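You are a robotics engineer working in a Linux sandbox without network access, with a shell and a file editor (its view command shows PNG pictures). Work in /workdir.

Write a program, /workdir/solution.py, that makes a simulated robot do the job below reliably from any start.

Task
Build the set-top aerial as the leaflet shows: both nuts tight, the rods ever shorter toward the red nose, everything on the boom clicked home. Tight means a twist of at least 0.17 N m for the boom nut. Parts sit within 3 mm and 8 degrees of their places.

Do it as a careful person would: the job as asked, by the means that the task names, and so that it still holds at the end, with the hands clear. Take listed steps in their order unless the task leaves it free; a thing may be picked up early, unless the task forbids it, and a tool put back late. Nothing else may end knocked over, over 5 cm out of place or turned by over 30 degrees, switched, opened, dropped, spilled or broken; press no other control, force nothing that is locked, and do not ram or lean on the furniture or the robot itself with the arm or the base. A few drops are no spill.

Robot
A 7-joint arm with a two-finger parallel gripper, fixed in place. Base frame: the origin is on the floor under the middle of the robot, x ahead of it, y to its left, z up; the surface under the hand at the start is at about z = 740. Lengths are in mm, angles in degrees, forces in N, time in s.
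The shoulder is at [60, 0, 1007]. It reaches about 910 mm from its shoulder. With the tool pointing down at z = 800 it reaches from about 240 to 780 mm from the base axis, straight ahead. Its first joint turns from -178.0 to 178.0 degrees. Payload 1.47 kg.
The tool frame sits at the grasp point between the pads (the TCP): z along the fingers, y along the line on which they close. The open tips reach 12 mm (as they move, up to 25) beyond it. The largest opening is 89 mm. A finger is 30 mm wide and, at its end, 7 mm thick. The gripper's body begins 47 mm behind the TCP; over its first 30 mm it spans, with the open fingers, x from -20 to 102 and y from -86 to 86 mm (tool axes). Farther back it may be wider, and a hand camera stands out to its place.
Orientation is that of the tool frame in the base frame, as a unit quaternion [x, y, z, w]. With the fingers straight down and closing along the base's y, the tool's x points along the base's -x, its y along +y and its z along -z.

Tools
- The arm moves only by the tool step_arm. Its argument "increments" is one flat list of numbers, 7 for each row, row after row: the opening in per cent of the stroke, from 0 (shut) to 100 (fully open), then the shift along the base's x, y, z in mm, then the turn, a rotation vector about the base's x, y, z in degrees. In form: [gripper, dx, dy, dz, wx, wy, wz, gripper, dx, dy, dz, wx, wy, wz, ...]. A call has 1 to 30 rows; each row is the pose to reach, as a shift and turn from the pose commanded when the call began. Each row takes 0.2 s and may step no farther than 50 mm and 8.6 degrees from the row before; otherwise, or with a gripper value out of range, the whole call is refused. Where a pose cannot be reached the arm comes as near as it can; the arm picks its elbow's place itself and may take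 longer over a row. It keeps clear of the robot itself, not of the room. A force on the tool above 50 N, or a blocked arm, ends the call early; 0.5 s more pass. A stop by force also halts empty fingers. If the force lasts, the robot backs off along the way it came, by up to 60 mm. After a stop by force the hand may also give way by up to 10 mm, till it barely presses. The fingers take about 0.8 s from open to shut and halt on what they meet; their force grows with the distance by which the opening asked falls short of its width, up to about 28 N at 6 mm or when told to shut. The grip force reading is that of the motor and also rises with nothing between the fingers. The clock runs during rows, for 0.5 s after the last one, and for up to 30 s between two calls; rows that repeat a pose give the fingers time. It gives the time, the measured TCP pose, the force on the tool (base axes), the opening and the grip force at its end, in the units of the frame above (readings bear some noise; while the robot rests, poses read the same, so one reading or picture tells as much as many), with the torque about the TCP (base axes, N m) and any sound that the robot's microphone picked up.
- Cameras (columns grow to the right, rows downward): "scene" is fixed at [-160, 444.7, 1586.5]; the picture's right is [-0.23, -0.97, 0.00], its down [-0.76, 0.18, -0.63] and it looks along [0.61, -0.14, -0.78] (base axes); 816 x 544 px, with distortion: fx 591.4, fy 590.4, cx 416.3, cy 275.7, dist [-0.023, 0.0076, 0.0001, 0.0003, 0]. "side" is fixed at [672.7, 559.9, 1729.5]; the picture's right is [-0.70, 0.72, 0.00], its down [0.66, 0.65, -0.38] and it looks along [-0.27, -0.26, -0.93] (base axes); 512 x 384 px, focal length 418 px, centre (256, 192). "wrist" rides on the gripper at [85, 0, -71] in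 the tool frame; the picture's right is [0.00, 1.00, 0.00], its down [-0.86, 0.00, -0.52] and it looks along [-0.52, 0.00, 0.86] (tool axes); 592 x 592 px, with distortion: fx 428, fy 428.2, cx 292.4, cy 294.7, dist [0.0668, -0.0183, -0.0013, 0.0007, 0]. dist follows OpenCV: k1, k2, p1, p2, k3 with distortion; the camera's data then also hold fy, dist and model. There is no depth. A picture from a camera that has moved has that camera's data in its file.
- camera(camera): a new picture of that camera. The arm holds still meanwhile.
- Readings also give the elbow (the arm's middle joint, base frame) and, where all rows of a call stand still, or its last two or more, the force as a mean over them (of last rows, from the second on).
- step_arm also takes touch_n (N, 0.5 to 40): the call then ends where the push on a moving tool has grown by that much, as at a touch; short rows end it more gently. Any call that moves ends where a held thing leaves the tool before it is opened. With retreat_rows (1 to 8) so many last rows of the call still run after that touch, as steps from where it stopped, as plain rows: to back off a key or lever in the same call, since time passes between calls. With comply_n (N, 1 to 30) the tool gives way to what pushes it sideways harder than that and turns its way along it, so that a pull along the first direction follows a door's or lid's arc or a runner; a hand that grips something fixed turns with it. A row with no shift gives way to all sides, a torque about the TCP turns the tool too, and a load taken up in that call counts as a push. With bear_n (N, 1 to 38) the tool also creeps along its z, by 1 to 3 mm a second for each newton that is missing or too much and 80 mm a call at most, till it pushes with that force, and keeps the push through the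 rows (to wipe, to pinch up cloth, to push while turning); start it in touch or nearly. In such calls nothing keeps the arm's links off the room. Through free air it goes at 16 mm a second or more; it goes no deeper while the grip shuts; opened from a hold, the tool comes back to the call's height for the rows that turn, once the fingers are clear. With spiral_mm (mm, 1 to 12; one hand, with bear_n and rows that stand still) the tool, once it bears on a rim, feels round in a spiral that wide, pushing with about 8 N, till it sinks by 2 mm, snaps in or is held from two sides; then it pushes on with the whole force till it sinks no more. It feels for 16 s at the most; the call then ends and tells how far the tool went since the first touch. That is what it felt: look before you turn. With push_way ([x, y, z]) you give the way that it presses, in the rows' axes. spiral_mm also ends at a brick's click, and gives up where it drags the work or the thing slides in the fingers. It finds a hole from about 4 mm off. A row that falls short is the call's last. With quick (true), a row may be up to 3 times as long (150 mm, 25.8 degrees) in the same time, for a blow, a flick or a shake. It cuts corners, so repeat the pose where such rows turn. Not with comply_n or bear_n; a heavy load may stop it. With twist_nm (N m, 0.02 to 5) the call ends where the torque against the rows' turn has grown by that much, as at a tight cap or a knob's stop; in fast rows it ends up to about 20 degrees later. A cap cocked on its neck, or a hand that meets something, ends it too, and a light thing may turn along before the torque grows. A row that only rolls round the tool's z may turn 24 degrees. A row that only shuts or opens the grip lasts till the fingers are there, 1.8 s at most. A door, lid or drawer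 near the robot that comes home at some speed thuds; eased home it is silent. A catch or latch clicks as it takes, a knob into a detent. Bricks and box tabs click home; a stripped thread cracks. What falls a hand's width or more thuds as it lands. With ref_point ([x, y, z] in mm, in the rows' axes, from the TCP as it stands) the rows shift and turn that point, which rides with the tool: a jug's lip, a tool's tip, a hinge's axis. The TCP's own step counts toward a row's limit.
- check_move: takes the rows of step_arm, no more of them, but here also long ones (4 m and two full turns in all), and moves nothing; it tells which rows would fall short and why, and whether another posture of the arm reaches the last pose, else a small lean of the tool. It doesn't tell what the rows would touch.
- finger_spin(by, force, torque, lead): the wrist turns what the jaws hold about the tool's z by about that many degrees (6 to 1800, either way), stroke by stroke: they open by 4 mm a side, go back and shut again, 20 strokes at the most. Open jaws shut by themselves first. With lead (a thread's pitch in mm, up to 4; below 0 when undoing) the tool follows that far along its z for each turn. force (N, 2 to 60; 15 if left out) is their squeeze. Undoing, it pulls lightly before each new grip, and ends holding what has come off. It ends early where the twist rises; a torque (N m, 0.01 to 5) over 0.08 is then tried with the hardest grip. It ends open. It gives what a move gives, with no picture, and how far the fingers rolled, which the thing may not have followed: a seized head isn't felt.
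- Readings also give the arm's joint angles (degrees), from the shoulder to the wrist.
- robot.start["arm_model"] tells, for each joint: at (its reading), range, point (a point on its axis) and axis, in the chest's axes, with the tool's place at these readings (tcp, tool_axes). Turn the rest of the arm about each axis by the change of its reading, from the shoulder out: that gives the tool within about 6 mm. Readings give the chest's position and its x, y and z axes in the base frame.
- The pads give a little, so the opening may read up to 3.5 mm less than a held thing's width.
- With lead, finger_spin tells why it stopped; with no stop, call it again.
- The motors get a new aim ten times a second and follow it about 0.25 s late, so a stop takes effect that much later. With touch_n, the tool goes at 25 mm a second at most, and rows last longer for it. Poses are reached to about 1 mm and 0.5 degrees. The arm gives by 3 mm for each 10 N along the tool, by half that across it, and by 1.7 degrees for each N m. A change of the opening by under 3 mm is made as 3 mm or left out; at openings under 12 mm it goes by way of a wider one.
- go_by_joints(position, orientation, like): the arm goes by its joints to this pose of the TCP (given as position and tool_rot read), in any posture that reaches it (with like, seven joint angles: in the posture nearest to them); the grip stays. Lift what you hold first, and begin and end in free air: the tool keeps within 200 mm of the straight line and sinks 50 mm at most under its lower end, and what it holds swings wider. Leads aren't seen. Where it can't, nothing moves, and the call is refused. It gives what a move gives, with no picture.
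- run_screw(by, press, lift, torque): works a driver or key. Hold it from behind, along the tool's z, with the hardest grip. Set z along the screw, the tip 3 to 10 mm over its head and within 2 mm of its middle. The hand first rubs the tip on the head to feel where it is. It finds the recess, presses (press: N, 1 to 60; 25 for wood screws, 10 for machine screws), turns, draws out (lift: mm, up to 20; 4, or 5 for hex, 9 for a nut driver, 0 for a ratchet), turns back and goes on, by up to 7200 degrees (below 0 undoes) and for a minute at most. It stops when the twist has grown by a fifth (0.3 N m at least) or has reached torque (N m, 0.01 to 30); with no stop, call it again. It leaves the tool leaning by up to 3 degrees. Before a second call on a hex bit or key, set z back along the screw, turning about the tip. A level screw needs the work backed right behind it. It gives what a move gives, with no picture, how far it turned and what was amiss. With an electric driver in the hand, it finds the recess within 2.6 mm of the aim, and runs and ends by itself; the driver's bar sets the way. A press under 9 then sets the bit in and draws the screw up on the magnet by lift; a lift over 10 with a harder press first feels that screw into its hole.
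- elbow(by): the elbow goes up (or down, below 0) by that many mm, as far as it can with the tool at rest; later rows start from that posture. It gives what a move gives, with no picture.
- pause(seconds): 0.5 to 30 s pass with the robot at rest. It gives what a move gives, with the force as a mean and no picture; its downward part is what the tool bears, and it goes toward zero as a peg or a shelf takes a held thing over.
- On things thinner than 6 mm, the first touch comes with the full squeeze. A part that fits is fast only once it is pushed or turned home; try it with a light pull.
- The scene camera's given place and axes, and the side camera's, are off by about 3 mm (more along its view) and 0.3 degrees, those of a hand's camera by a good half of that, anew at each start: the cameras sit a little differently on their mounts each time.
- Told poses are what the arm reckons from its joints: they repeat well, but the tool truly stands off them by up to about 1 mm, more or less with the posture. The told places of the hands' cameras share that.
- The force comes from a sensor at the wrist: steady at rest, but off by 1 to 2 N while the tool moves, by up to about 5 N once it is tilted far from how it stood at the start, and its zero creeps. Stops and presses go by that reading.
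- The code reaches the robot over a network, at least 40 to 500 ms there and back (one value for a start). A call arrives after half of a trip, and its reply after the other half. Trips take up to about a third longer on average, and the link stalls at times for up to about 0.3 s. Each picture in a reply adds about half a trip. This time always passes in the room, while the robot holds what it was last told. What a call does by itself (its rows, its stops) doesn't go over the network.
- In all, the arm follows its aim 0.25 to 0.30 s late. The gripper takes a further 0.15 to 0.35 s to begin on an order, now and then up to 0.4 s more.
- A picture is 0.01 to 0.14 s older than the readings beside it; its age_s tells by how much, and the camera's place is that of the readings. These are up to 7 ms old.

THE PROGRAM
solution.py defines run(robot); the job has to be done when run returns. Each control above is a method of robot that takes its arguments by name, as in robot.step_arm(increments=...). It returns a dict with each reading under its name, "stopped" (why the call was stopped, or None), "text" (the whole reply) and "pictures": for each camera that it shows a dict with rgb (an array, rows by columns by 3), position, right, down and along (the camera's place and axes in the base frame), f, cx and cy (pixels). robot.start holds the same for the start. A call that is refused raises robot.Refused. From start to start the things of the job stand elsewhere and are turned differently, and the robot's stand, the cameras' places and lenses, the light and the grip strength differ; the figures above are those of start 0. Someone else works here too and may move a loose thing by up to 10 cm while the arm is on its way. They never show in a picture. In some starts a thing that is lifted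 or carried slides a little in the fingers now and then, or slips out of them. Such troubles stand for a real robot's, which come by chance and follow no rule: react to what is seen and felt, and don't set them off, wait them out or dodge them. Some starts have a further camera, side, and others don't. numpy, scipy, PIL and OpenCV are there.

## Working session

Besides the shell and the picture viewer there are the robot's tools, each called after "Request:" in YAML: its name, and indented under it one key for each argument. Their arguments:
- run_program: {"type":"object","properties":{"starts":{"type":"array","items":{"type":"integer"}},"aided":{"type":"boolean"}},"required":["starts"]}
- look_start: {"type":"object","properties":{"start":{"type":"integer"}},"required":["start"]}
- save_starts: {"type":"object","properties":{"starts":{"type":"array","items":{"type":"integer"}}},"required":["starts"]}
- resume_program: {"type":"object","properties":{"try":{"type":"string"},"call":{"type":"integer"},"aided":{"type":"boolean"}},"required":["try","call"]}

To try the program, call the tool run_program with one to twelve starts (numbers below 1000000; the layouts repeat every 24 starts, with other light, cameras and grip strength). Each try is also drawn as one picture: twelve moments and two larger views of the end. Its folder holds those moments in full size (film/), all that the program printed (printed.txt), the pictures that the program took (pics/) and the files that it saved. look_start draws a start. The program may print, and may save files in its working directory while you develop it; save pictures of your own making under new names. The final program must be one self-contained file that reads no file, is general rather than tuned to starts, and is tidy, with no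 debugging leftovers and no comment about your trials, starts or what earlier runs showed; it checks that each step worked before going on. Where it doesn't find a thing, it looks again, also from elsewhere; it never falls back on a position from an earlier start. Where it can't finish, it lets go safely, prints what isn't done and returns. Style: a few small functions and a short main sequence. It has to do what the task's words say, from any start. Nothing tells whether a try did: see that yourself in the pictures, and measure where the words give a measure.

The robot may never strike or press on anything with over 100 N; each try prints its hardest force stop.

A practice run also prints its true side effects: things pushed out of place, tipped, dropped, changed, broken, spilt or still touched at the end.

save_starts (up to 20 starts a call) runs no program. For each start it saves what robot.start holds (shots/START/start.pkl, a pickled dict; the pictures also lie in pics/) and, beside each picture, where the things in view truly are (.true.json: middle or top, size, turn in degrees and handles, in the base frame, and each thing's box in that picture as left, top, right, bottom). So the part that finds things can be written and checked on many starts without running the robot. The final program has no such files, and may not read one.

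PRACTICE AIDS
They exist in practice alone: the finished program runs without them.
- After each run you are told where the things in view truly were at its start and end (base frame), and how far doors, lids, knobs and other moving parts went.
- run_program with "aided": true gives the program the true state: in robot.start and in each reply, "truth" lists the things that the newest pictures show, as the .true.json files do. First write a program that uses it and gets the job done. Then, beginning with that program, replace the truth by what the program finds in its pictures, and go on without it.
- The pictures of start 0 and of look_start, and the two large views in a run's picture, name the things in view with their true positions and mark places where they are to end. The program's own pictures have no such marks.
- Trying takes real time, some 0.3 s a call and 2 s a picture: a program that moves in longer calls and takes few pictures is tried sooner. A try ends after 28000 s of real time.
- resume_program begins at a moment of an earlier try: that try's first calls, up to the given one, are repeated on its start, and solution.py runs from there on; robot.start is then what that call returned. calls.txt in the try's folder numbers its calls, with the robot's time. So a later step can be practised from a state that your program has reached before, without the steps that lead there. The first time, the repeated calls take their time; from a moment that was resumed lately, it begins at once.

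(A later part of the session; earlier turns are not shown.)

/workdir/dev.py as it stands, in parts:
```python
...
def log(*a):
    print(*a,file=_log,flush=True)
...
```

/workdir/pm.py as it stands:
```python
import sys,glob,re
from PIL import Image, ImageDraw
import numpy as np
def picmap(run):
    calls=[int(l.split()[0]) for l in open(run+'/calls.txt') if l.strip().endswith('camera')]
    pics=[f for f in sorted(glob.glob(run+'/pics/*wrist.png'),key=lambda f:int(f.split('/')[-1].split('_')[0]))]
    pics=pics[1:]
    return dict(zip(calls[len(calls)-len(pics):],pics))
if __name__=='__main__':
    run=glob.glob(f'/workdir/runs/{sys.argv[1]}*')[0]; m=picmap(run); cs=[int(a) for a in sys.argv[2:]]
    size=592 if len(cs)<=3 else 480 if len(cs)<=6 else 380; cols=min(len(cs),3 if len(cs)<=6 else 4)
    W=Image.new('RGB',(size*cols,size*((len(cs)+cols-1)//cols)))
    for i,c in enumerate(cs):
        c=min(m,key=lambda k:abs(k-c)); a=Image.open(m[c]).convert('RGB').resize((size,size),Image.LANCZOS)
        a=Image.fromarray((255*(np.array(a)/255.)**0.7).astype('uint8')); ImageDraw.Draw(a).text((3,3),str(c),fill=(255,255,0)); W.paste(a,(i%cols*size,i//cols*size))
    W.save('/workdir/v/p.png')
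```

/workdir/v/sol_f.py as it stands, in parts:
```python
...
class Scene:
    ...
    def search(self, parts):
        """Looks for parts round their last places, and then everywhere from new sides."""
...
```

View /workdir/runs/055_start209/film.png

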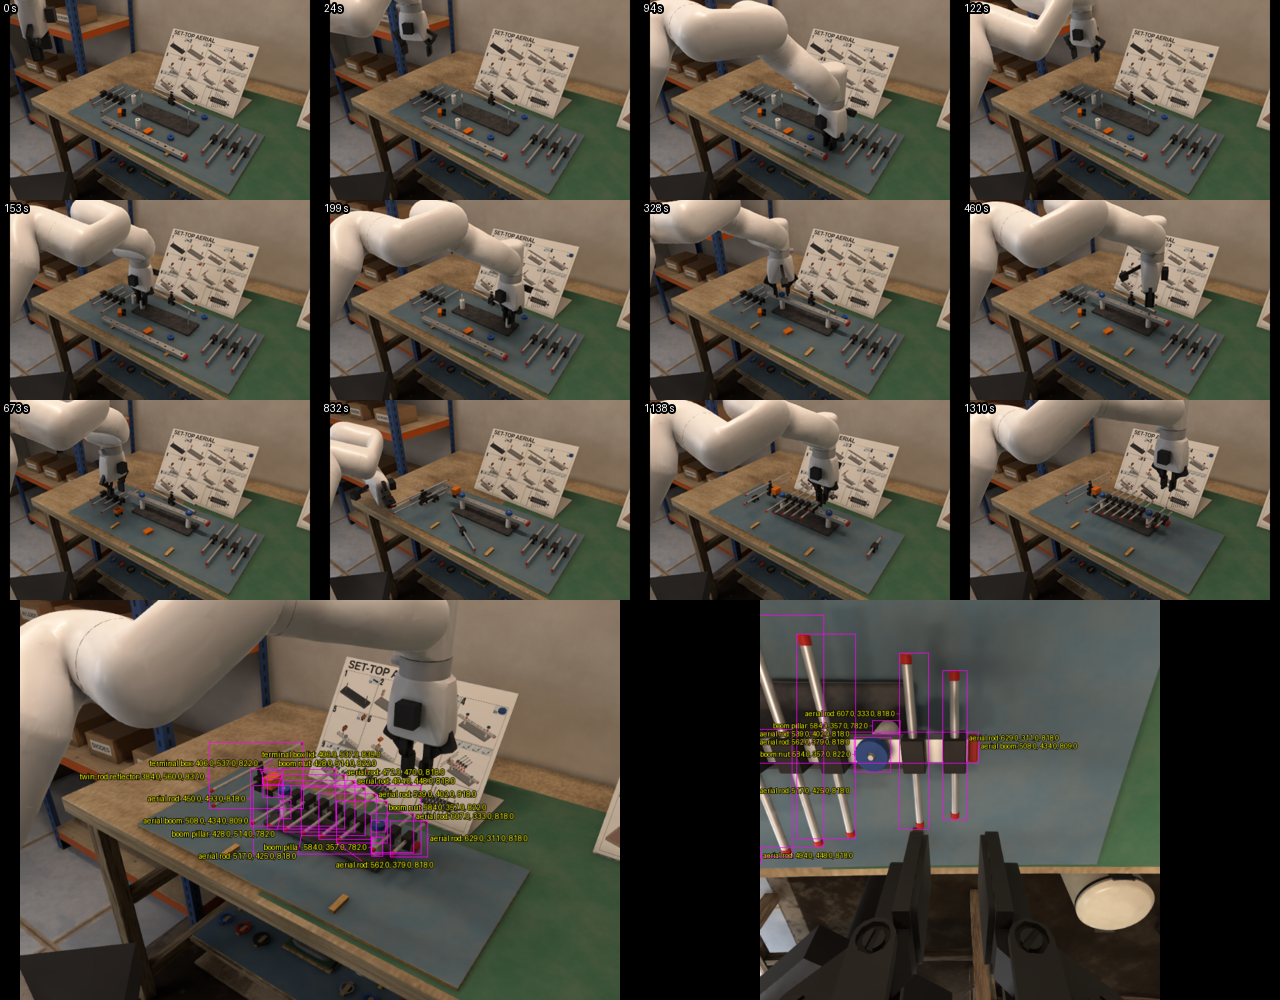

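Request:
run_program:
  starts: [217,218,219,220,221,222,223,224,225,226,227,228]

```text
start 217: the program ran to its end; ended at 1383 s after 574 calls; force stops 0; side effects: none; picture: runs/056_start217/film.png
truly, at the start (base frame, mm): aerial boom middle [402.0, 329.0, 763.0], turned -45.0 degrees; boom pillar middle [225.0, 518.0, 768.0], turned -100.0 degrees; boom pillar middle [401.0, 439.0, 768.0], turned -20.0 degrees; boom nut middle [511.0, 295.0, 754.0], turned -10.0 degrees; boom nut middle [732.0, 368.0, 754.0], turned 52.0 degrees; aerial rod middle [682.0, 244.0, 760.0], turned -45.0 degrees; aerial rod middle [341.0, 585.0, 760.0], turned -45.0 degrees; aerial rod middle [736.0, 191.0, 760.0], turned -45.0 degrees; aerial rod middle [288.0, 639.0, 760.0], turned -45.0 degrees; aerial rod middle [655.0, 271.0, 760.0], turned -45.0 degrees; aerial rod middle [185.0, 593.0, 757.0], turned -43.0 degrees; aerial rod middle [314.0, 612.0, 760.0], turned -45.0 degrees; aerial rod middle [709.0, 217.0, 760.0], turned -45.0 degrees; twin-rod reflector middle [541.0, 534.0, 779.0], turned 45.0 degrees; terminal box middle [438.0, 226.0, 758.0], turned -108.0 degrees; terminal box lid middle [468.0, 352.0, 755.0], turned -45.0 degrees
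truly, at the end (base frame, mm): aerial boom middle [506.0, 434.0, 809.0], turned -45.0 degrees; boom pillar middle [584.0, 356.0, 782.0], turned -143.0 degrees; boom pillar middle [428.0, 513.0, 782.0], turned -27.0 degrees; boom nut middle [427.0, 514.0, 822.0], turned -48.0 degrees; boom nut middle [584.0, 357.0, 822.0], turned -34.0 degrees; aerial rod middle [448.0, 493.0, 818.0], turned -45.0 degrees; aerial rod middle [470.0, 470.0, 818.0], turned -45.0 degrees; aerial rod middle [493.0, 447.0, 818.0], turned -45.0 degrees; aerial rod middle [515.0, 424.0, 818.0], turned -46.0 degrees; aerial rod middle [538.0, 402.0, 818.0], turned -45.0 degrees; aerial rod middle [560.0, 379.0, 818.0], turned 135.0 degrees; aerial rod middle [605.0, 333.0, 818.0], turned -45.0 degrees; aerial rod middle [628.0, 311.0, 818.0], turned -46.0 degrees; twin-rod reflector middle [382.0, 559.0, 837.0], turned 135.0 degrees; terminal box middle [404.0, 537.0, 822.0], turned -46.0 degrees; terminal box lid middle [404.0, 537.0, 839.0], turned -45.0 degrees
The lid needs another try: something lies in the way.
The aerial is built.

start 218: the program ran to its end; ended at 1137 s after 526 calls; force stops 0; side effects: none; picture: runs/056_start218/film.png
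truly, at the start (base frame, mm): aerial boom middle [402.0, 400.0, 763.0], turned -45.0 degrees; boom pillar middle [349.0, 515.0, 768.0], turned -71.0 degrees; boom pillar middle [431.0, 293.0, 760.0], turned 179.0 degrees; boom nut middle [483.0, 385.0, 754.0], turned -138.0 degrees; boom nut middle [582.0, 344.0, 754.0], turned -12.0 degrees; aerial rod middle [682.0, 315.0, 760.0], turned -45.0 degrees; aerial rod middle [342.0, 655.0, 760.0], turned -45.0 degrees; aerial rod middle [736.0, 261.0, 760.0], turned -45.0 degrees; aerial rod middle [288.0, 709.0, 760.0], turned -45.0 degrees; aerial rod middle [655.0, 342.0, 760.0], turned -45.0 degrees; aerial rod middle [261.0, 736.0, 760.0], turned -45.0 degrees; aerial rod middle [315.0, 682.0, 760.0], turned -45.0 degrees; aerial rod middle [709.0, 288.0, 760.0], turned -45.0 degrees; twin-rod reflector middle [542.0, 578.0, 779.0], turned -136.0 degrees; terminal box middle [428.0, 463.0, 764.0], turned -45.0 degrees; terminal box lid middle [452.0, 415.0, 755.0], turned -48.0 degrees
truly, at the end (base frame, mm): aerial boom middle [506.0, 503.0, 809.0], turned -45.0 degrees; boom pillar middle [426.0, 584.0, 782.0], turned -74.0 degrees; boom pillar middle [583.0, 427.0, 782.0], turned -177.0 degrees; boom nut middle [426.0, 583.0, 822.0], turned -172.0 degrees; boom nut middle [583.0, 427.0, 822.0], turned 107.0 degrees; aerial rod middle [447.0, 561.0, 818.0], turned -45.0 degrees; aerial rod middle [469.0, 539.0, 818.0], turned 135.0 degrees; aerial rod middle [492.0, 516.0, 818.0], turned -45.0 degrees; aerial rod middle [515.0, 493.0, 818.0], turned -45.0 degrees; aerial rod middle [538.0, 471.0, 818.0], turned -45.0 degrees; aerial rod middle [560.0, 448.0, 818.0], turned -45.0 degrees; aerial rod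 middle [606.0, 403.0, 818.0], turned -45.0 degrees; aerial rod middle [628.0, 381.0, 818.0], turned -45.0 degrees; twin-rod reflector middle [380.0, 627.0, 837.0], turned 136.0 degrees; terminal box middle [403.0, 605.0, 822.0], turned -45.0 degrees; terminal box lid middle [403.0, 605.0, 839.0], turned -44.0 degrees
The kit needs another look: a pose is out of reach.
The aerial is built.

start 219: the program ran to its end; ended at 1227 s after 497 calls; force stops 0; side effects: ae rod2 on the floor; picture: runs/056_start219/film.png
truly, at the start (base frame, mm): aerial boom middle [367.0, 294.0, 763.0], turned -45.0 degrees; boom pillar middle [319.0, 504.0, 768.0], turned -118.0 degrees; boom pillar middle [331.0, 446.0, 768.0], turned -59.0 degrees; boom nut middle [423.0, 185.0, 754.0], turned -59.0 degrees; boom nut middle [516.0, 234.0, 754.0], turned -45.0 degrees; aerial rod middle [647.0, 209.0, 760.0], turned -45.0 degrees; aerial rod middle [306.0, 550.0, 760.0], turned -45.0 degrees; aerial rod middle [726.0, 123.0, 754.0], turned -32.0 degrees; aerial rod middle [252.0, 603.0, 760.0], turned -45.0 degrees; aerial rod middle [620.0, 236.0, 760.0], turned -45.0 degrees; aerial rod middle [160.0, 589.0, 757.0], turned 147.0 degrees; aerial rod middle [279.0, 576.0, 760.0], turned -45.0 degrees; aerial rod middle [674.0, 182.0, 760.0], turned -45.0 degrees; twin-rod reflector middle [514.0, 499.0, 779.0], turned 50.0 degrees; terminal box middle [377.0, 543.0, 760.0], turned 114.0 degrees; terminal box lid middle [612.0, 292.0, 755.0], turned -38.0 degrees
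truly, at the end (base frame, mm): aerial boom middle [471.0, 398.0, 809.0], turned -45.0 degrees; boom pillar middle [549.0, 321.0, 782.0], turned -156.0 degrees; boom pillar middle [391.0, 478.0, 782.0], turned -69.0 degrees; boom nut middle [549.0, 321.0, 822.0], turned -101.0 degrees; boom nut middle [392.0, 478.0, 822.0], turned -60.0 degrees; aerial rod middle [412.0, 456.0, 818.0], turned -44.0 degrees; aerial rod middle [435.0, 434.0, 818.0], turned 135.0 degrees; aerial rod middle [311.0, 62.0, 26.0], turned -69.0 degrees; aerial rod middle [252.0, 603.0, 760.0], turned -45.0 degrees; aerial rod middle [620.0, 236.0, 760.0], turned -45.0 degrees; aerial rod middle [160.0, 589.0, 757.0], turned 147.0 degrees; aerial rod middle [279.0, 576.0, 760.0], turned -45.0 degrees; aerial rod middle [674.0, 182.0, 760.0], turned -45.0 degrees; twin-rod reflector middle [346.0, 523.0, 837.0], turned 136.0 degrees; terminal box middle [369.0, 500.0, 822.0], turned 135.0 degrees; terminal box lid middle [369.0, 500.0, 839.0], turned -45.0 degrees
The lid needs another try: something lies in the way.
The lid needs another try: the fingers missed it.
The rod 220 needs another try: the hand was stopped on its way.
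The rod 220 has dropped out of the fingers.
Stopped, since the rod 220 is nowhere to be seen. Not mounted: rod 220, rod 200, rod 180, rod 160, rod 140, rod 120.

start 220: the program ran to its end; ended at 1338 s after 632 calls; force stops 0; side effects: none; picture: runs/056_start220/film.png
truly, at the start (base frame, mm): aerial boom middle [402.0, 329.0, 763.0], turned -45.0 degrees; boom pillar middle [316.0, 490.0, 768.0], turned 180.0 degrees; boom pillar middle [408.0, 567.0, 768.0], turned 57.0 degrees; boom nut middle [699.0, 370.0, 754.0], turned -58.0 degrees; boom nut middle [561.0, 241.0, 754.0], turned 121.0 degrees; aerial rod middle [682.0, 244.0, 760.0], turned -45.0 degrees; aerial rod middle [341.0, 585.0, 760.0], turned -45.0 degrees; aerial rod middle [736.0, 191.0, 760.0], turned -45.0 degrees; aerial rod middle [288.0, 639.0, 760.0], turned -45.0 degrees; aerial rod middle [655.0, 271.0, 760.0], turned -45.0 degrees; aerial rod middle [261.0, 665.0, 760.0], turned -45.0 degrees; aerial rod middle [314.0, 612.0, 760.0], turned -45.0 degrees; aerial rod middle [709.0, 217.0, 760.0], turned -45.0 degrees; twin-rod reflector middle [541.0, 534.0, 779.0], turned 45.0 degrees; terminal box middle [329.0, 319.0, 754.0], turned -135.0 degrees; terminal box lid middle [468.0, 352.0, 755.0], turned -45.0 degrees
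truly, at the end (base frame, mm): aerial boom middle [506.0, 433.0, 809.0], turned -45.0 degrees; boom pillar middle [584.0, 357.0, 782.0], turned 167.0 degrees; boom pillar middle [427.0, 514.0, 782.0], turned 45.0 degrees; boom nut middle [584.0, 357.0, 822.0], turned -139.0 degrees; boom nut middle [426.0, 513.0, 822.0], turned 98.0 degrees; aerial rod middle [447.0, 492.0, 818.0], turned -45.0 degrees; aerial rod middle [470.0, 469.0, 818.0], turned -45.0 degrees; aerial rod middle [492.0, 447.0, 818.0], turned -45.0 degrees; aerial rod middle [515.0, 424.0, 818.0], turned -45.0 degrees; aerial rod middle [538.0, 402.0, 818.0], turned -45.0 degrees; aerial rod middle [560.0, 379.0, 818.0], turned -45.0 degrees; aerial rod middle [606.0, 334.0, 818.0], turned -45.0 degrees; aerial rod middle [628.0, 312.0, 818.0], turned -45.0 degrees; twin-rod reflector middle [380.0, 558.0, 837.0], turned -44.0 degrees; terminal box middle [403.0, 536.0, 822.0], turned 135.0 degrees; terminal box lid middle [403.0, 536.0, 839.0], turned -44.0 degrees
The nut needs another try: it did not come away freely.
The nut has dropped out of the fingers.
The lid needs another try: something lies in the way.
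The lid needs another try: the lid is not where it should be.
The rod 180 needs another try: something lies in the way.
The aerial is built.

start 221: the program ran to its end; ended at 1613 s after 673 calls; force stops 0; side effects: none; picture: runs/056_start221/film.png
truly, at the start (base frame, mm): aerial boom middle [402.0, 329.0, 763.0], turned -45.0 degrees; boom pillar middle [368.0, 543.0, 768.0], turned -131.0 degrees; boom pillar middle [428.0, 225.0, 760.0], turned 155.0 degrees; boom nut middle [509.0, 311.0, 754.0], turned -45.0 degrees; boom nut middle [552.0, 269.0, 754.0], turned -45.0 degrees; aerial rod middle [682.0, 244.0, 760.0], turned -45.0 degrees; aerial rod middle [311.0, 555.0, 757.0], turned -44.0 degrees; aerial rod middle [736.0, 190.0, 760.0], turned -45.0 degrees; aerial rod middle [288.0, 639.0, 760.0], turned -45.0 degrees; aerial rod middle [655.0, 271.0, 760.0], turned -45.0 degrees; aerial rod middle [220.0, 678.0, 753.0], turned 135.0 degrees; aerial rod middle [315.0, 612.0, 760.0], turned -45.0 degrees; aerial rod middle [709.0, 217.0, 760.0], turned -45.0 degrees; twin-rod reflector middle [541.0, 534.0, 779.0], turned 45.0 degrees; terminal box middle [411.0, 381.0, 760.0], turned -136.0 degrees; terminal box lid middle [468.0, 352.0, 755.0], turned -45.0 degrees
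truly, at the end (base frame, mm): aerial boom middle [507.0, 434.0, 809.0], turned -45.0 degrees; boom pillar middle [427.0, 514.0, 782.0], turned -148.0 degrees; boom pillar middle [585.0, 357.0, 782.0], turned 152.0 degrees; boom nut middle [427.0, 514.0, 822.0], turned -73.0 degrees; boom nut middle [584.0, 357.0, 822.0], turned -69.0 degrees; aerial rod middle [448.0, 493.0, 818.0], turned -45.0 degrees; aerial rod middle [471.0, 470.0, 818.0], turned -45.0 degrees; aerial rod middle [493.0, 448.0, 818.0], turned -45.0 degrees; aerial rod middle [516.0, 425.0, 818.0], turned -45.0 degrees; aerial rod middle [539.0, 403.0, 818.0], turned -45.0 degrees; aerial rod middle [562.0, 380.0, 818.0], turned 135.0 degrees; aerial rod middle [607.0, 335.0, 818.0], turned -45.0 degrees; aerial rod middle [630.0, 313.0, 818.0], turned -45.0 degrees; twin-rod reflector middle [381.0, 559.0, 837.0], turned -44.0 degrees; terminal box middle [404.0, 536.0, 822.0], turned 135.0 degrees; terminal box lid middle [404.0, 536.0, 839.0], turned -45.0 degrees
The box needs another try: the box is not where it should be.
The box needs another try: the box is not where it should be.
The lid needs another try: something lies in the way.
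The rod 160 needs another try: the rod 160 is not where it should be.
The aerial is built.

start 222: the program ran to its end; ended at 1188 s after 545 calls; force stops 0; side effects: none; picture: runs/056_start222/film.png
truly, at the start (base frame, mm): aerial boom middle [296.0, 294.0, 763.0], turned -45.0 degrees; boom pillar middle [136.0, 441.0, 768.0], turned -108.0 degrees; boom pillar middle [253.0, 423.0, 768.0], turned -117.0 degrees; boom nut middle [494.0, 223.0, 754.0], turned 115.0 degrees; boom nut middle [477.0, 168.0, 754.0], turned -70.0 degrees; aerial rod middle [576.0, 209.0, 760.0], turned -45.0 degrees; aerial rod middle [235.0, 550.0, 760.0], turned -45.0 degrees; aerial rod middle [630.0, 155.0, 760.0], turned -45.0 degrees; aerial rod middle [181.0, 603.0, 760.0], turned -45.0 degrees; aerial rod middle [298.0, 234.0, 757.0], turned -135.0 degrees; aerial rod middle [155.0, 630.0, 760.0], turned -45.0 degrees; aerial rod middle [208.0, 576.0, 760.0], turned -45.0 degrees; aerial rod middle [603.0, 182.0, 760.0], turned -45.0 degrees; twin-rod reflector middle [435.0, 499.0, 779.0], turned 45.0 degrees; terminal box middle [322.0, 357.0, 764.0], turned -45.0 degrees; terminal box lid middle [373.0, 306.0, 755.0], turned -54.0 degrees
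truly, at the end (base frame, mm): aerial boom middle [401.0, 399.0, 809.0], turned -45.0 degrees; boom pillar middle [322.0, 479.0, 782.0], turned -145.0 degrees; boom pillar middle [478.0, 321.0, 782.0], turned -153.0 degrees; boom nut middle [321.0, 479.0, 822.0], turned 148.0 degrees; boom nut middle [478.0, 321.0, 822.0], turned -73.0 degrees; aerial rod middle [343.0, 457.0, 818.0], turned -45.0 degrees; aerial rod middle [365.0, 435.0, 818.0], turned 135.0 degrees; aerial rod middle [388.0, 412.0, 818.0], turned -45.0 degrees; aerial rod middle [411.0, 389.0, 818.0], turned -45.0 degrees; aerial rod middle [433.0, 367.0, 818.0], turned -44.0 degrees; aerial rod middle [456.0, 344.0, 818.0], turned -45.0 degrees; aerial rod middle [501.0, 299.0, 818.0], turned -45.0 degrees; aerial rod middle [524.0, 276.0, 818.0], turned 135.0 degrees; twin-rod reflector middle [276.0, 524.0, 837.0], turned -45.0 degrees; terminal box middle [299.0, 501.0, 822.0], turned -45.0 degrees; terminal box lid middle [299.0, 501.0, 839.0], turned -45.0 degrees
The pillar needs another try: the hand was stopped on its way.
The pillar has dropped out of the fingers.
The rod 120 needs another try: the hand was stopped on its way.
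The rod 120 has dropped out of the fingers.
The aerial is built.

start 223: the program ran to its end; ended at 1148 s after 520 calls; force stops 0; side effects: none; picture: runs/056_start223/film.png
truly, at the start (base frame, mm): aerial boom middle [296.0, 364.0, 763.0], turned -45.0 degrees; boom pillar middle [247.0, 549.0, 768.0], turned -106.0 degrees; boom pillar middle [312.0, 621.0, 768.0], turned 165.0 degrees; boom nut middle [560.0, 410.0, 754.0], turned 98.0 degrees; boom nut middle [448.0, 276.0, 754.0], turned 145.0 degrees; aerial rod middle [576.0, 280.0, 760.0], turned -45.0 degrees; aerial rod middle [175.0, 561.0, 757.0], turned 131.0 degrees; aerial rod middle [630.0, 226.0, 760.0], turned -45.0 degrees; aerial rod middle [181.0, 674.0, 760.0], turned -45.0 degrees; aerial rod middle [549.0, 306.0, 760.0], turned -45.0 degrees; aerial rod middle [155.0, 701.0, 760.0], turned -45.0 degrees; aerial rod middle [208.0, 647.0, 760.0], turned -45.0 degrees; aerial rod middle [603.0, 253.0, 760.0], turned -45.0 degrees; twin-rod reflector middle [452.0, 547.0, 779.0], turned 50.0 degrees; terminal box middle [213.0, 382.0, 758.0], turned 167.0 degrees; terminal box lid middle [418.0, 342.0, 755.0], turned -10.0 degrees
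truly, at the end (base frame, mm): aerial boom middle [402.0, 470.0, 809.0], turned -45.0 degrees; boom pillar middle [321.0, 550.0, 782.0], turned -115.0 degrees; boom pillar middle [478.0, 392.0, 782.0], turned 136.0 degrees; boom nut middle [478.0, 393.0, 822.0], turned -173.0 degrees; boom nut middle [321.0, 549.0, 822.0], turned 112.0 degrees; aerial rod middle [343.0, 529.0, 818.0], turned -45.0 degrees; aerial rod middle [366.0, 506.0, 818.0], turned -45.0 degrees; aerial rod middle [388.0, 483.0, 818.0], turned -45.0 degrees; aerial rod middle [411.0, 461.0, 818.0], turned -45.0 degrees; aerial rod middle [434.0, 438.0, 818.0], turned -45.0 degrees; aerial rod middle [456.0, 416.0, 818.0], turned -45.0 degrees; aerial rod middle [501.0, 370.0, 818.0], turned -45.0 degrees; aerial rod middle [524.0, 348.0, 818.0], turned -45.0 degrees; twin-rod reflector middle [277.0, 595.0, 837.0], turned -45.0 degrees; terminal box middle [299.0, 572.0, 822.0], turned 135.0 degrees; terminal box lid middle [299.0, 572.0, 839.0], turned -46.0 degrees
The aerial is built.

start 224: the program ran to its end; ended at 1302 s after 600 calls; force stops 0; side effects: none; picture: runs/056_start224/film.png
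truly, at the start (base frame, mm): aerial boom middle [261.0, 400.0, 763.0], turned -45.0 degrees; boom pillar middle [44.0, 716.0, 760.0], turned 93.0 degrees; boom pillar middle [225.0, 629.0, 768.0], turned 85.0 degrees; boom nut middle [397.0, 335.0, 754.0], turned 127.0 degrees; boom nut middle [495.0, 400.0, 754.0], turned -37.0 degrees; aerial rod middle [541.0, 315.0, 760.0], turned -45.0 degrees; aerial rod middle [200.0, 656.0, 760.0], turned -45.0 degrees; aerial rod middle [595.0, 261.0, 760.0], turned -45.0 degrees; aerial rod middle [146.0, 709.0, 760.0], turned -45.0 degrees; aerial rod middle [514.0, 342.0, 760.0], turned -45.0 degrees; aerial rod middle [130.0, 797.0, 753.0], turned 139.0 degrees; aerial rod middle [173.0, 682.0, 760.0], turned -45.0 degrees; aerial rod middle [568.0, 288.0, 760.0], turned -45.0 degrees; twin-rod reflector middle [399.0, 605.0, 779.0], turned 45.0 degrees; terminal box middle [236.0, 519.0, 760.0], turned 77.0 degrees; terminal box lid middle [293.0, 429.0, 755.0], turned -161.0 degrees
truly, at the end (base frame, mm): aerial boom middle [365.0, 505.0, 809.0], turned -45.0 degrees; boom pillar middle [443.0, 427.0, 782.0], turned 48.0 degrees; boom pillar middle [286.0, 585.0, 782.0], turned 62.0 degrees; boom nut middle [286.0, 585.0, 822.0], turned 105.0 degrees; boom nut middle [442.0, 427.0, 822.0], turned -157.0 degrees; aerial rod middle [307.0, 564.0, 818.0], turned -45.0 degrees; aerial rod middle [329.0, 541.0, 818.0], turned -45.0 degrees; aerial rod middle [352.0, 518.0, 818.0], turned -46.0 degrees; aerial rod middle [374.0, 495.0, 818.0], turned -45.0 degrees; aerial rod middle [397.0, 473.0, 818.0], turned 135.0 degrees; aerial rod middle [419.0, 450.0, 818.0], turned 135.0 degrees; aerial rod middle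 [464.0, 404.0, 818.0], turned -45.0 degrees; aerial rod middle [487.0, 381.0, 818.0], turned -45.0 degrees; twin-rod reflector middle [241.0, 631.0, 837.0], turned -45.0 degrees; terminal box middle [263.0, 608.0, 822.0], turned 135.0 degrees; terminal box lid middle [263.0, 608.0, 839.0], turned 135.0 degrees
The aerial is built.

start 225: the program ran to its end; ended at 1409 s after 559 calls; force stops 0; side effects: none; picture: runs/056_start225/film.png
truly, at the start (base frame, mm): aerial boom middle [261.0, 400.0, 763.0], turned -45.0 degrees; boom pillar middle [121.0, 490.0, 768.0], turned 22.0 degrees; boom pillar middle [310.0, 276.0, 760.0], turned 162.0 degrees; boom nut middle [575.0, 455.0, 754.0], turned -13.0 degrees; boom nut middle [496.0, 386.0, 754.0], turned 103.0 degrees; aerial rod middle [541.0, 315.0, 760.0], turned -45.0 degrees; aerial rod middle [200.0, 656.0, 760.0], turned -45.0 degrees; aerial rod middle [595.0, 261.0, 760.0], turned -45.0 degrees; aerial rod middle [146.0, 709.0, 760.0], turned -45.0 degrees; aerial rod middle [514.0, 342.0, 760.0], turned -45.0 degrees; aerial rod middle [119.0, 736.0, 760.0], turned -45.0 degrees; aerial rod middle [173.0, 682.0, 760.0], turned -45.0 degrees; aerial rod middle [568.0, 288.0, 760.0], turned -45.0 degrees; twin-rod reflector middle [399.0, 605.0, 779.0], turned 45.0 degrees; terminal box middle [188.0, 569.0, 760.0], turned -64.0 degrees; terminal box lid middle [327.0, 423.0, 755.0], turned -45.0 degrees
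truly, at the end (base frame, mm): aerial boom middle [364.0, 504.0, 809.0], turned -45.0 degrees; boom pillar middle [285.0, 585.0, 782.0], turned 6.0 degrees; boom pillar middle [441.0, 428.0, 782.0], turned 162.0 degrees; boom nut middle [442.0, 428.0, 822.0], turned -36.0 degrees; boom nut middle [285.0, 585.0, 822.0], turned 30.0 degrees; aerial rod middle [306.0, 563.0, 818.0], turned -45.0 degrees; aerial rod middle [328.0, 540.0, 818.0], turned 135.0 degrees; aerial rod middle [351.0, 518.0, 818.0], turned -45.0 degrees; aerial rod middle [374.0, 495.0, 818.0], turned -45.0 degrees; aerial rod middle [396.0, 473.0, 818.0], turned 135.0 degrees; aerial rod middle [419.0, 450.0, 818.0], turned -45.0 degrees; aerial rod middle [464.0, 405.0, 818.0], turned -45.0 degrees; aerial rod middle [487.0, 382.0, 818.0], turned -45.0 degrees; twin-rod reflector middle [239.0, 630.0, 837.0], turned -45.0 degrees; terminal box middle [262.0, 607.0, 822.0], turned 135.0 degrees; terminal box lid middle [262.0, 607.0, 839.0], turned -45.0 degrees
The rod 240 needs another try: the rod 240 is not where it should be.
The aerial is built.

start 226: the program ran to its end; ended at 1439 s after 654 calls; force stops 0; side effects: none; picture: runs/056_start226/film.png
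truly, at the start (base frame, mm): aerial boom middle [332.0, 329.0, 763.0], turned -45.0 degrees; boom pillar middle [280.0, 522.0, 768.0], turned 81.0 degrees; boom pillar middle [254.0, 470.0, 768.0], turned 180.0 degrees; boom nut middle [551.0, 303.0, 754.0], turned -62.0 degrees; boom nut middle [617.0, 359.0, 754.0], turned -143.0 degrees; aerial rod middle [612.0, 244.0, 760.0], turned -45.0 degrees; aerial rod middle [271.0, 585.0, 760.0], turned -45.0 degrees; aerial rod middle [665.0, 190.0, 760.0], turned -45.0 degrees; aerial rod middle [217.0, 639.0, 760.0], turned -45.0 degrees; aerial rod middle [585.0, 271.0, 760.0], turned -45.0 degrees; aerial rod middle [214.0, 691.0, 757.0], turned -44.0 degrees; aerial rod middle [217.0, 585.0, 757.0], turned -43.0 degrees; aerial rod middle [638.0, 217.0, 760.0], turned -45.0 degrees; twin-rod reflector middle [470.0, 534.0, 779.0], turned 45.0 degrees; terminal box middle [329.0, 259.0, 755.0], turned -135.0 degrees; terminal box lid middle [428.0, 295.0, 755.0], turned 88.0 degrees
truly, at the end (base frame, mm): aerial boom middle [447.0, 442.0, 809.0], turned -40.0 degrees; boom pillar middle [359.0, 514.0, 782.0], turned 72.0 degrees; boom pillar middle [530.0, 373.0, 782.0], turned 149.0 degrees; boom nut middle [530.0, 373.0, 822.0], turned -173.0 degrees; boom nut middle [359.0, 514.0, 822.0], turned -163.0 degrees; aerial rod middle [383.0, 495.0, 818.0], turned -40.0 degrees; aerial rod middle [407.0, 474.0, 818.0], turned 141.0 degrees; aerial rod middle [432.0, 454.0, 818.0], turned -40.0 degrees; aerial rod middle [457.0, 433.0, 818.0], turned -40.0 degrees; aerial rod middle [481.0, 413.0, 818.0], turned -39.0 degrees; aerial rod middle [506.0, 393.0, 818.0], turned 140.0 degrees; aerial rod middle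 [555.0, 352.0, 818.0], turned 140.0 degrees; aerial rod middle [580.0, 331.0, 818.0], turned -40.0 degrees; twin-rod reflector middle [310.0, 554.0, 837.0], turned -40.0 degrees; terminal box middle [335.0, 534.0, 822.0], turned 140.0 degrees; terminal box lid middle [335.0, 534.0, 839.0], turned 141.0 degrees
The nut needs another try: it did not come away freely.
The rod 240 needs another try: the rod 240 is not where it should be.
The aerial is built.

start 227: the program ran to its end; ended at 1260 s after 535 calls; force stops 0; side effects: none; picture: runs/056_start227/film.png
truly, at the start (base frame, mm): aerial boom middle [332.0, 258.0, 763.0], turned -45.0 degrees; boom pillar middle [271.0, 378.0, 768.0], turned -154.0 degrees; boom pillar middle [276.0, 257.0, 768.0], turned -143.0 degrees; boom nut middle [477.0, 176.0, 754.0], turned -67.0 degrees; boom nut middle [628.0, 315.0, 754.0], turned 62.0 degrees; aerial rod middle [612.0, 173.0, 760.0], turned -45.0 degrees; aerial rod middle [271.0, 514.0, 760.0], turned -45.0 degrees; aerial rod middle [665.0, 120.0, 760.0], turned -45.0 degrees; aerial rod middle [217.0, 568.0, 760.0], turned -45.0 degrees; aerial rod middle [585.0, 200.0, 760.0], turned -45.0 degrees; aerial rod middle [132.0, 538.0, 757.0], turned -49.0 degrees; aerial rod middle [244.0, 541.0, 760.0], turned -45.0 degrees; aerial rod middle [638.0, 147.0, 760.0], turned -45.0 degrees; twin-rod reflector middle [470.0, 463.0, 779.0], turned 45.0 degrees; terminal box middle [325.0, 501.0, 760.0], turned -165.0 degrees; terminal box lid middle [361.0, 296.0, 755.0], turned 168.0 degrees
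truly, at the end (base frame, mm): aerial boom middle [436.0, 364.0, 809.0], turned -45.0 degrees; boom pillar middle [513.0, 287.0, 782.0], turned 173.0 degrees; boom pillar middle [356.0, 443.0, 782.0], turned -133.0 degrees; boom nut middle [513.0, 286.0, 822.0], turned -88.0 degrees; boom nut middle [356.0, 443.0, 822.0], turned 41.0 degrees; aerial rod middle [377.0, 423.0, 818.0], turned -45.0 degrees; aerial rod middle [400.0, 400.0, 818.0], turned 135.0 degrees; aerial rod middle [422.0, 377.0, 818.0], turned -45.0 degrees; aerial rod middle [445.0, 355.0, 818.0], turned -45.0 degrees; aerial rod middle [468.0, 332.0, 818.0], turned -45.0 degrees; aerial rod middle [490.0, 310.0, 818.0], turned 135.0 degrees; aerial rod middle [536.0, 264.0, 818.0], turned -45.0 degrees; aerial rod middle [558.0, 242.0, 818.0], turned -45.0 degrees; twin-rod reflector middle [310.0, 489.0, 837.0], turned -44.0 degrees; terminal box middle [333.0, 466.0, 822.0], turned 135.0 degrees; terminal box lid middle [333.0, 466.0, 839.0], turned 135.0 degrees
The aerial is built.

start 228: the program ran to its end; ended at 1757 s after 676 calls; force stops 0; side effects: none; picture: runs/056_start228/film.png
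truly, at the start (base frame, mm): aerial boom middle [296.0, 364.0, 763.0], turned -45.0 degrees; boom pillar middle [201.0, 523.0, 768.0], turned -97.0 degrees; boom pillar middle [247.0, 479.0, 768.0], turned 123.0 degrees; boom nut middle [586.0, 467.0, 754.0], turned -71.0 degrees; boom nut middle [540.0, 357.0, 754.0], turned 135.0 degrees; aerial rod middle [576.0, 279.0, 760.0], turned -45.0 degrees; aerial rod middle [235.0, 620.0, 760.0], turned -45.0 degrees; aerial rod middle [656.0, 199.0, 753.0], turned -30.0 degrees; aerial rod middle [182.0, 414.0, 757.0], turned -135.0 degrees; aerial rod middle [549.0, 306.0, 760.0], turned -45.0 degrees; aerial rod middle [174.0, 748.0, 757.0], turned 136.0 degrees; aerial rod middle [209.0, 647.0, 760.0], turned -45.0 degrees; aerial rod middle [603.0, 252.0, 760.0], turned -45.0 degrees; twin-rod reflector middle [435.0, 569.0, 779.0], turned 45.0 degrees; terminal box middle [322.0, 428.0, 764.0], turned -45.0 degrees; terminal box lid middle [362.0, 387.0, 755.0], turned -45.0 degrees
truly, at the end (base frame, mm): aerial boom middle [400.0, 470.0, 809.0], turned -45.0 degrees; boom pillar middle [322.0, 550.0, 782.0], turned -123.0 degrees; boom pillar middle [478.0, 392.0, 782.0], turned 94.0 degrees; boom nut middle [321.0, 550.0, 822.0], turned -102.0 degrees; boom nut middle [478.0, 392.0, 822.0], turned 104.0 degrees; aerial rod middle [342.0, 529.0, 818.0], turned -45.0 degrees; aerial rod middle [364.0, 506.0, 818.0], turned -45.0 degrees; aerial rod middle [387.0, 484.0, 818.0], turned 135.0 degrees; aerial rod middle [409.0, 461.0, 818.0], turned -45.0 degrees; aerial rod middle [432.0, 438.0, 818.0], turned -45.0 degrees; aerial rod middle [455.0, 415.0, 818.0], turned -45.0 degrees; aerial rod middle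 [500.0, 370.0, 818.0], turned -45.0 degrees; aerial rod middle [522.0, 347.0, 818.0], turned -45.0 degrees; twin-rod reflector middle [276.0, 596.0, 837.0], turned -45.0 degrees; terminal box middle [298.0, 573.0, 822.0], turned -45.0 degrees; terminal box lid middle [298.0, 573.0, 839.0], turned -45.0 degrees
The rod 220 needs another try: the hand was stopped on its way.
The rod 220 needs another try: the hand was stopped on its way.
The rod 220 needs another try: the hand was stopped on its way.
The aerial is built.
```

```bash
cd /workdir && cat t29.py | head -20; python3 t29.py 056_start219 | tail -42 | head -26; awk '$1>=395 && $1<=432' runs/056_start219/calls.txt | tr '\n' ';'; ls runs/056_start219/film
```

```text
import glob,json,sys
NOTE=HOOK=lambda *a:None
for f in sorted(glob.glob('/workdir/src/[a-y]_*.py')): exec(compile(open(f).read(),f,'exec'))
np.set_printoptions(suppress=True,precision=2)
from pm import picmap
m=picmap(glob.glob('/workdir/runs/'+sys.argv[1])[0])
for c in sorted(m)[:14]:
    j=json.load(open(m[c].replace('.png','.json'))); 
    C=np.eye(4); C[:3]=np.transpose([j['right'],j['down'],j['along'],j['position']])
    t=C@inv(CAMERA); print(c,t[:3,3],t[:3,2],round(heading(t[:3,0]),1))
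3 [ 445.8   349.   1090.25] [ 0.    0.01 -1.  ] 162.3
5 [ 445.61  348.95 1090.81] [ 0.01  0.01 -1.  ] 42.4
7 [ 445.35  349.5  1090.31] [ 0.   -0.01 -1.  ] -77.8
9 [ 320.81  488.72 1003.25] [-0. -0. -1.] -53.3
12 [ 148.42  545.34 1002.76] [-0. -0. -1.] -163.4
14 [ 345.76  400.16 1003.09] [-0.    0.01 -1.  ] 169.1
17 [ 472.21  269.91 1002.68] [ 0.  0. -1.] -80.9
19 [ 620.18   76.16 1002.71] [-0. -0. -1.] -108.0
22 [ 565.74  250.04 1003.08] [ 0.  0. -1.] 142.3
31 [660.96 177.46 961.62] [ 0.  0. -1.] 140.5
34 [685.51  48.53 961.24] [ 0.    0.01 -1.  ] -119.4
36 [754.93 128.36 976.2 ] [ 0.25  0.05 -0.97] 10.5
41 [ 81.76 546.59 969.8 ] [ 0.01  0.   -1.  ] -149.2
44 [211.22 525.99 970.24] [-0.  0. -1.] -49.0
395 1014.0 s step_arm;396 1017.2 s step_arm;397 1018.5 s step_arm;398 1020.2 s step_arm;399 1021.6 s step_arm;400 1023.0 s step_arm;401 1026.5 s step_arm;402 1026.6 s camera;403 1031.3 s step_arm;404 1035.9 s step_arm;405 1037.2 s elbow;406 1038.0 s step_arm;407 1038.0 s camera;408 1042.7 s step_arm;409 1042.8 s camera;410 1050.2 s step_arm;411 1051.7 s step_arm;412 1053.7 s step_arm;413 1053.8 s camera;414 1055.3 s step_arm;415 1057.0 s step_arm;416 1058.8 s step_arm;417 1059.6 s step_arm;418 1061.2 s step_arm;419 1062.1 s step_arm;420 1064.0 s step_arm;421 1065.5 s step_arm;422 1066.9 s step_arm;423 1068.3 s step_arm;424 1069.7 s step_arm;425 1071.6 s step_arm;426 1073.4 s step_arm;427 1078.1 s step_arm;428 1082.2 s step_arm;429 1082.2 s camera;430 1086.9 s step_arm;431 1091.7 s step_arm;432 1092.8 s elbow;00_0s.png
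01_29s.png
02_89s.png
03_129s.png
04_171s.png
05_216s.png
06_272s.png
07_403s.png
08_597s.png
09_813s.png
10_1007s.png
11_1227s.png
```

View /workdir/runs/056_start219/film.png

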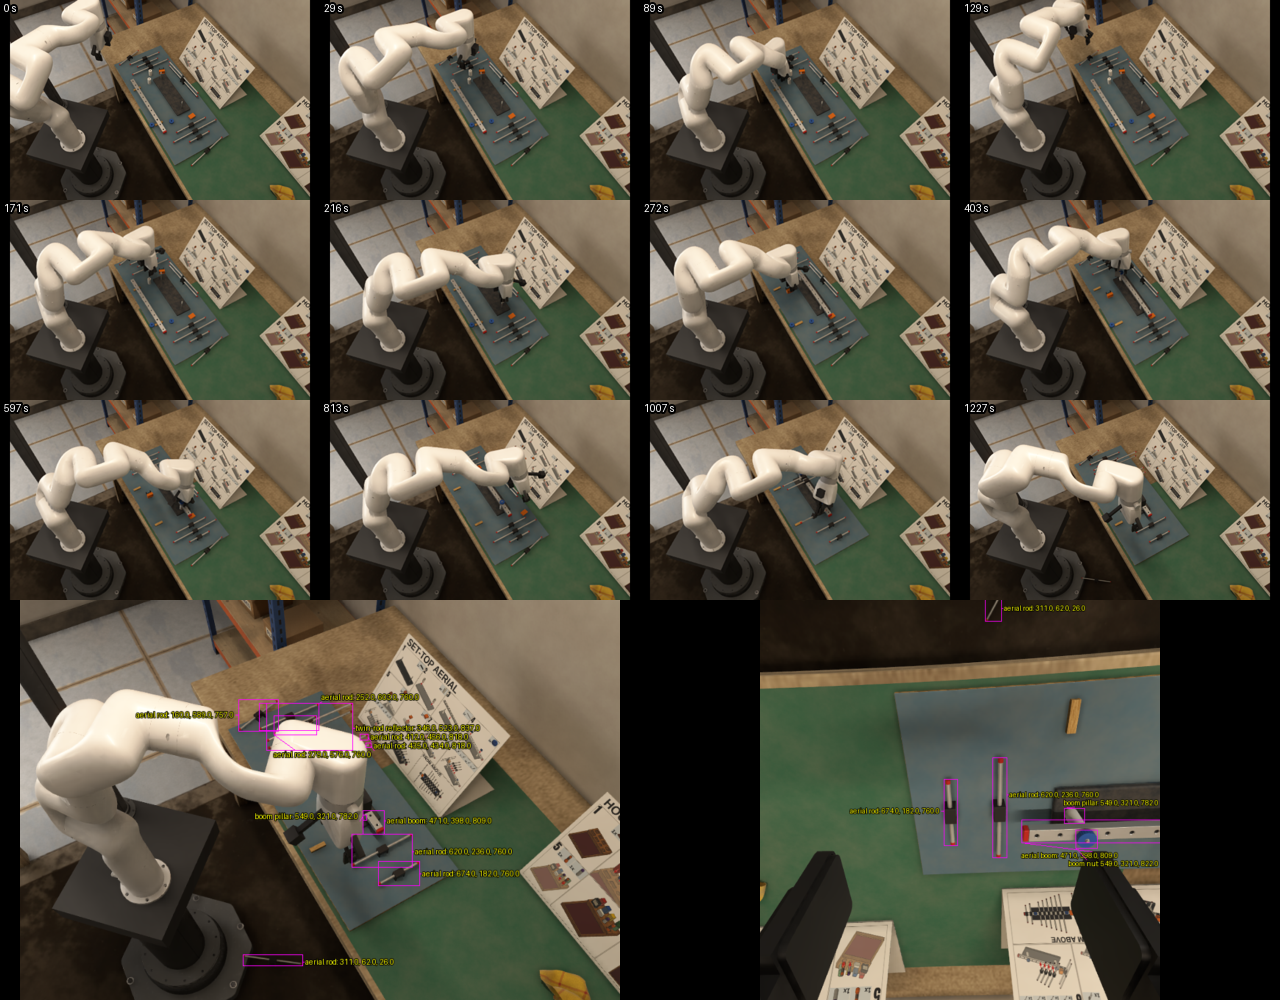

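```bash
cd /workdir && cat pm.py; sed -i 's/for c in sorted(m)\[:14\]:/for c in [c for c in sorted(m) if int(sys.argv[2])<=c<=int(sys.argv[3])]:/' t29.py; python3 t29.py 056_start219 380 440; python3 pm.py 056_start219 409 413 429; grep -E "rearrange rod 220|set down rod 220" runs/052_start171/log.txt | cut -c1-150
```

```text
import sys,glob,re
from PIL import Image, ImageDraw
import numpy as np
def picmap(run):
    calls=[int(l.split()[0]) for l in open(run+'/calls.txt') if l.strip().endswith('camera')]
    pics=[f for f in sorted(glob.glob(run+'/pics/*wrist.png'),key=lambda f:int(f.split('/')[-1].split('_')[0]))]
    pics=pics[1:]
    return dict(zip(calls[len(calls)-len(pics):],pics))
if __name__=='__main__':
    run=glob.glob(f'/workdir/runs/{sys.argv[1]}*')[0]; m=picmap(run); cs=[int(a) for a in sys.argv[2:]]
    size=592 if len(cs)<=3 else 480 if len(cs)<=6 else 380; cols=min(len(cs),3 if len(cs)<=6 else 4)
    W=Image.new('RGB',(size*cols,size*((len(cs)+cols-1)//cols)))
    for i,c in enumerate(cs):
        c=min(m,key=lambda k:abs(k-c)); a=Image.open(m[c]).convert('RGB').resize((size,size),Image.LANCZOS)
        a=Image.fromarray((255*(np.array(a)/255.)**0.7).astype('uint8')); ImageDraw.Draw(a).text((3,3),str(c),fill=(255,255,0)); W.paste(a,(i%cols*size,i//cols*size))
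    W.save('/workdir/v/p.png')
385 [711.56  78.41 809.55] [-0.14  0.09 -0.99] -121.9
402 [312.39 260.28 972.05] [ 0.  0. -1.] 166.0
407 [388.93 155.24 972.5 ] [-0.  0. -1.] -94.6
409 [464.5  290.82 972.95] [-0.  0. -1.] 35.6
413 [383.6  188.83 811.87] [-0.36  0.35 -0.87] -134.0
429 [ 317.73  269.52 1011.1 ] [ 0.  0. -1.] 166.5
434 [ 394.91  164.34 1011.57] [-0.  0. -1.] -93.8
436 [ 468.59  300.12 1011.21] [-0.  0. -1.] 36.5
[1022|379] rearrange rod 220 u375 v14 z0 tilt175 > 122 lean 10 51 (6.8, 13.8) [ 2. 45. -6.] [ 334. -144.  770.]
[1056|395] set down rod 220 [ 0.7  0.  -0.1] stopped in row 4: the force on the tool changed by as much as was asked; the commanded pose now lies on t
[1082|406] rearrange rod 220 u335 v-132 z9 tilt90 > 8 lean 30 52 (6.8, 19.8) [19. 46. 29.] [ 300. -106.  750.]
[1109|420] set down rod 220 [0.  0.7 0. ] stopped in row 4: the force on the tool changed by as much as was asked; the commanded pose now lies on the 
```

View /workdir/v/p.png

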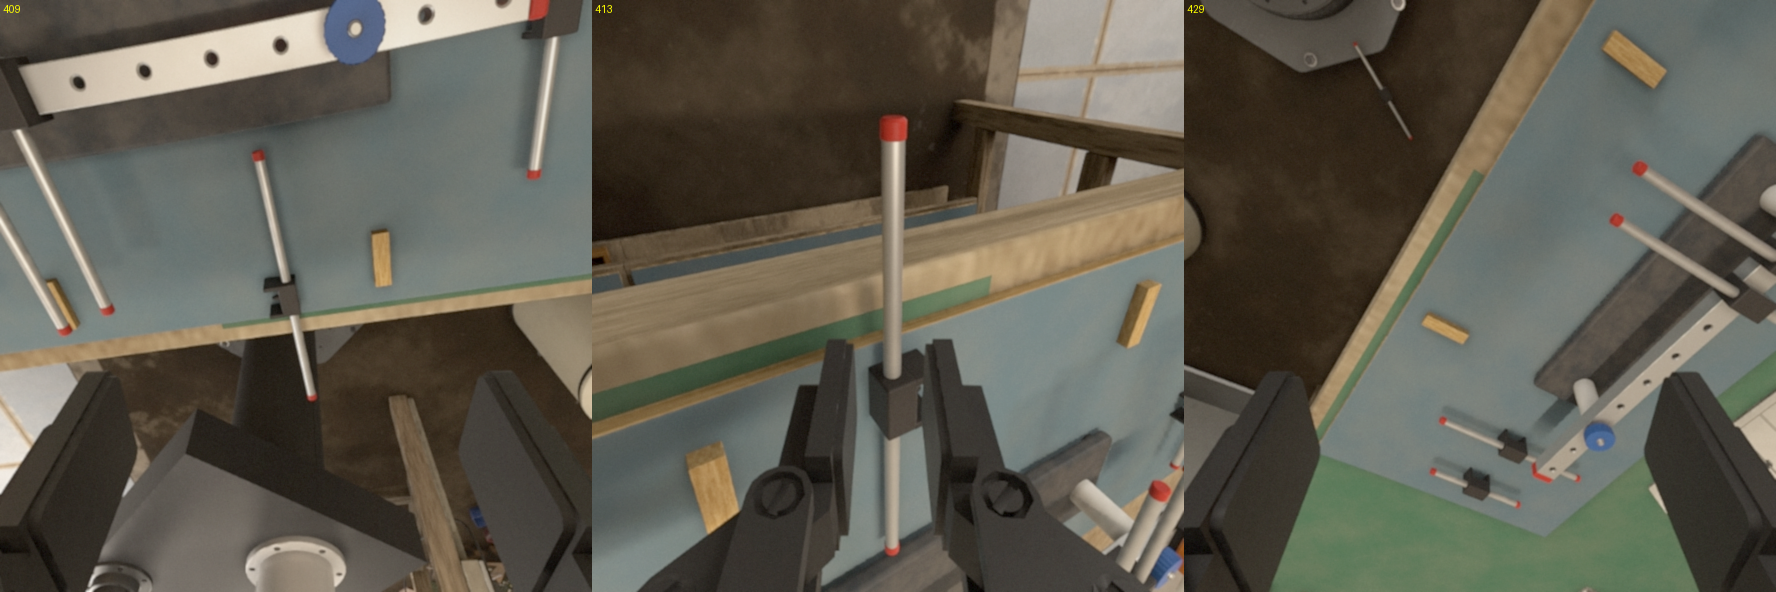

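```bash
cd /workdir && cat tpall.sh; sed -n 1,60p stress.py | cut -c1-200; cat > t34.py <<'EOF'
import re,glob,sys,collections
c=collections.Counter(); n=0
for f in sorted(sum([glob.glob('runs/'+r+'*/log.txt') for r in sys.argv[1:]],[])):
    n+=1
    for l in open(f):
        m=re.search(r'\] rearrange (\w+).* > (\d+) .*\[\s*(\S+)\s+(\S+)\s+\S+\]$',l.strip())
        if m:
            v=float(m[4]); c[m[1],'v<-130' if v<-130 else 'v<-112' if v<-112 else 'v<-100' if v<-100 else 'ok']+=1
print(n,sorted(c.items()))
EOF
python3 t34.py 049 050 052 053
```

```text
export OPENBLAS_NUM_THREADS=1; timeout 560 python3 tp.py $(seq 0 2 22) $1 > v/tp0.txt 2>&1 & timeout 560 python3 tp.py $(seq 1 2 23) $1 > v/tp1.txt 2>&1; wait; sort -n v/tp0.txt v/tp1.txt | sed 's/  */ /g; s/\[ /[/g; s/ 0>0//g; s/rod //g'
exec(open('/workdir/dev.py').read())
import random, inspect
P_DROP=0.5; ONLY=None; UPTO=99; TIMES=1
def run(robot):
    rnd=random.Random(int(time.time()*1000)); R=_count(robot); plain=R.step_arm; st=dict(plan=None,seen=[])
    b=Builder(R); HOOK(b)
    take=b.take
    def take2(part,grip):
        take(part,grip); st['plan']=None
        if st['seen'].count(id(part))<TIMES and (not ONLY or part.name in ONLY) and is_upright(part.pose):
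            st['seen'].append(id(part))
            if rnd.random()<P_DROP*(0.4 if part.name in('boom','pillar') and not ONLY else 1): st['plan']=rnd.choice(['way','way','way','seat'])
    b.take=take2
    def step_arm(increments,**kw):
        names=[f.function for f in inspect.stack()[:9]]; rows=np.reshape(increments,(-1,7))
        if b.scene.in_hand and ((st['plan']=='way' and 'travel' in names and len(rows)>5) or (st['plan'] and 'aim_at' in names)):
            k=rnd.randrange(len(rows)) if 'travel' in names else 0; st['plan']=None
            rows=rows[:k+1] if k else np.zeros((1,7)); rows=np.r_[rows,rows[-1:],rows[-1:],rows[-1:]]; rows[max(k-1,0):,0]=opening(b.grip.width+14)
            plain(increments=rows.ravel().tolist()); r=plain(increments=[0.]*7*4); r['stopped']='left the tool'
            q=carry(inv(b.scene.board.pose),r['position']); NOTE('DROP',b.scene.in_hand.name,q[:2].round(),round(q[2]-748)); return r
        return plain(increments=increments,**kw)
    R.step_arm=step_arm
    try:
        b.scene.survey(); HOOK(b); skipped=list(STEPS[UPTO:]); n0=len(skipped); to_do=b.scene.to_do; b.scene.to_do=lambda:[s for s in to_do() if s not in skipped]
        while b.scene.to_do():
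            try: b.build()
            except GiveUp as e:
                s=b.scene.to_do()[0]; NOTE('GAVEUP',e,[WHERE(b.scene,p) for p in b.scene.named(s.name)]); print('GAVEUP',e); skipped.append(s)
                if s.name in('pillar','boom') or len(skipped)>3+n0: break
                if s.name=='box': skipped.append(STEPS[6])
        b.withdraw()
    except Exception:
        import traceback; log(traceback.format_exc())
    log('real',time.time()-_T)
40 [(('boom', 'v<-112'), 1), (('box', 'ok'), 32), (('box', 'v<-100'), 14), (('box', 'v<-130'), 3), (('lid', 'ok'), 3), (('nut', 'ok'), 18), (('nut', 'v<-100'), 2), (('nut', 'v<-130'), 1), (('reflector', 'ok'), 3), (('reflector', 'v<-100'), 4), (('rod', 'ok'), 94), (('rod', 'v<-100'), 43), (('rod', 'v<-112'), 12), (('rod', 'v<-130'), 4)]
```

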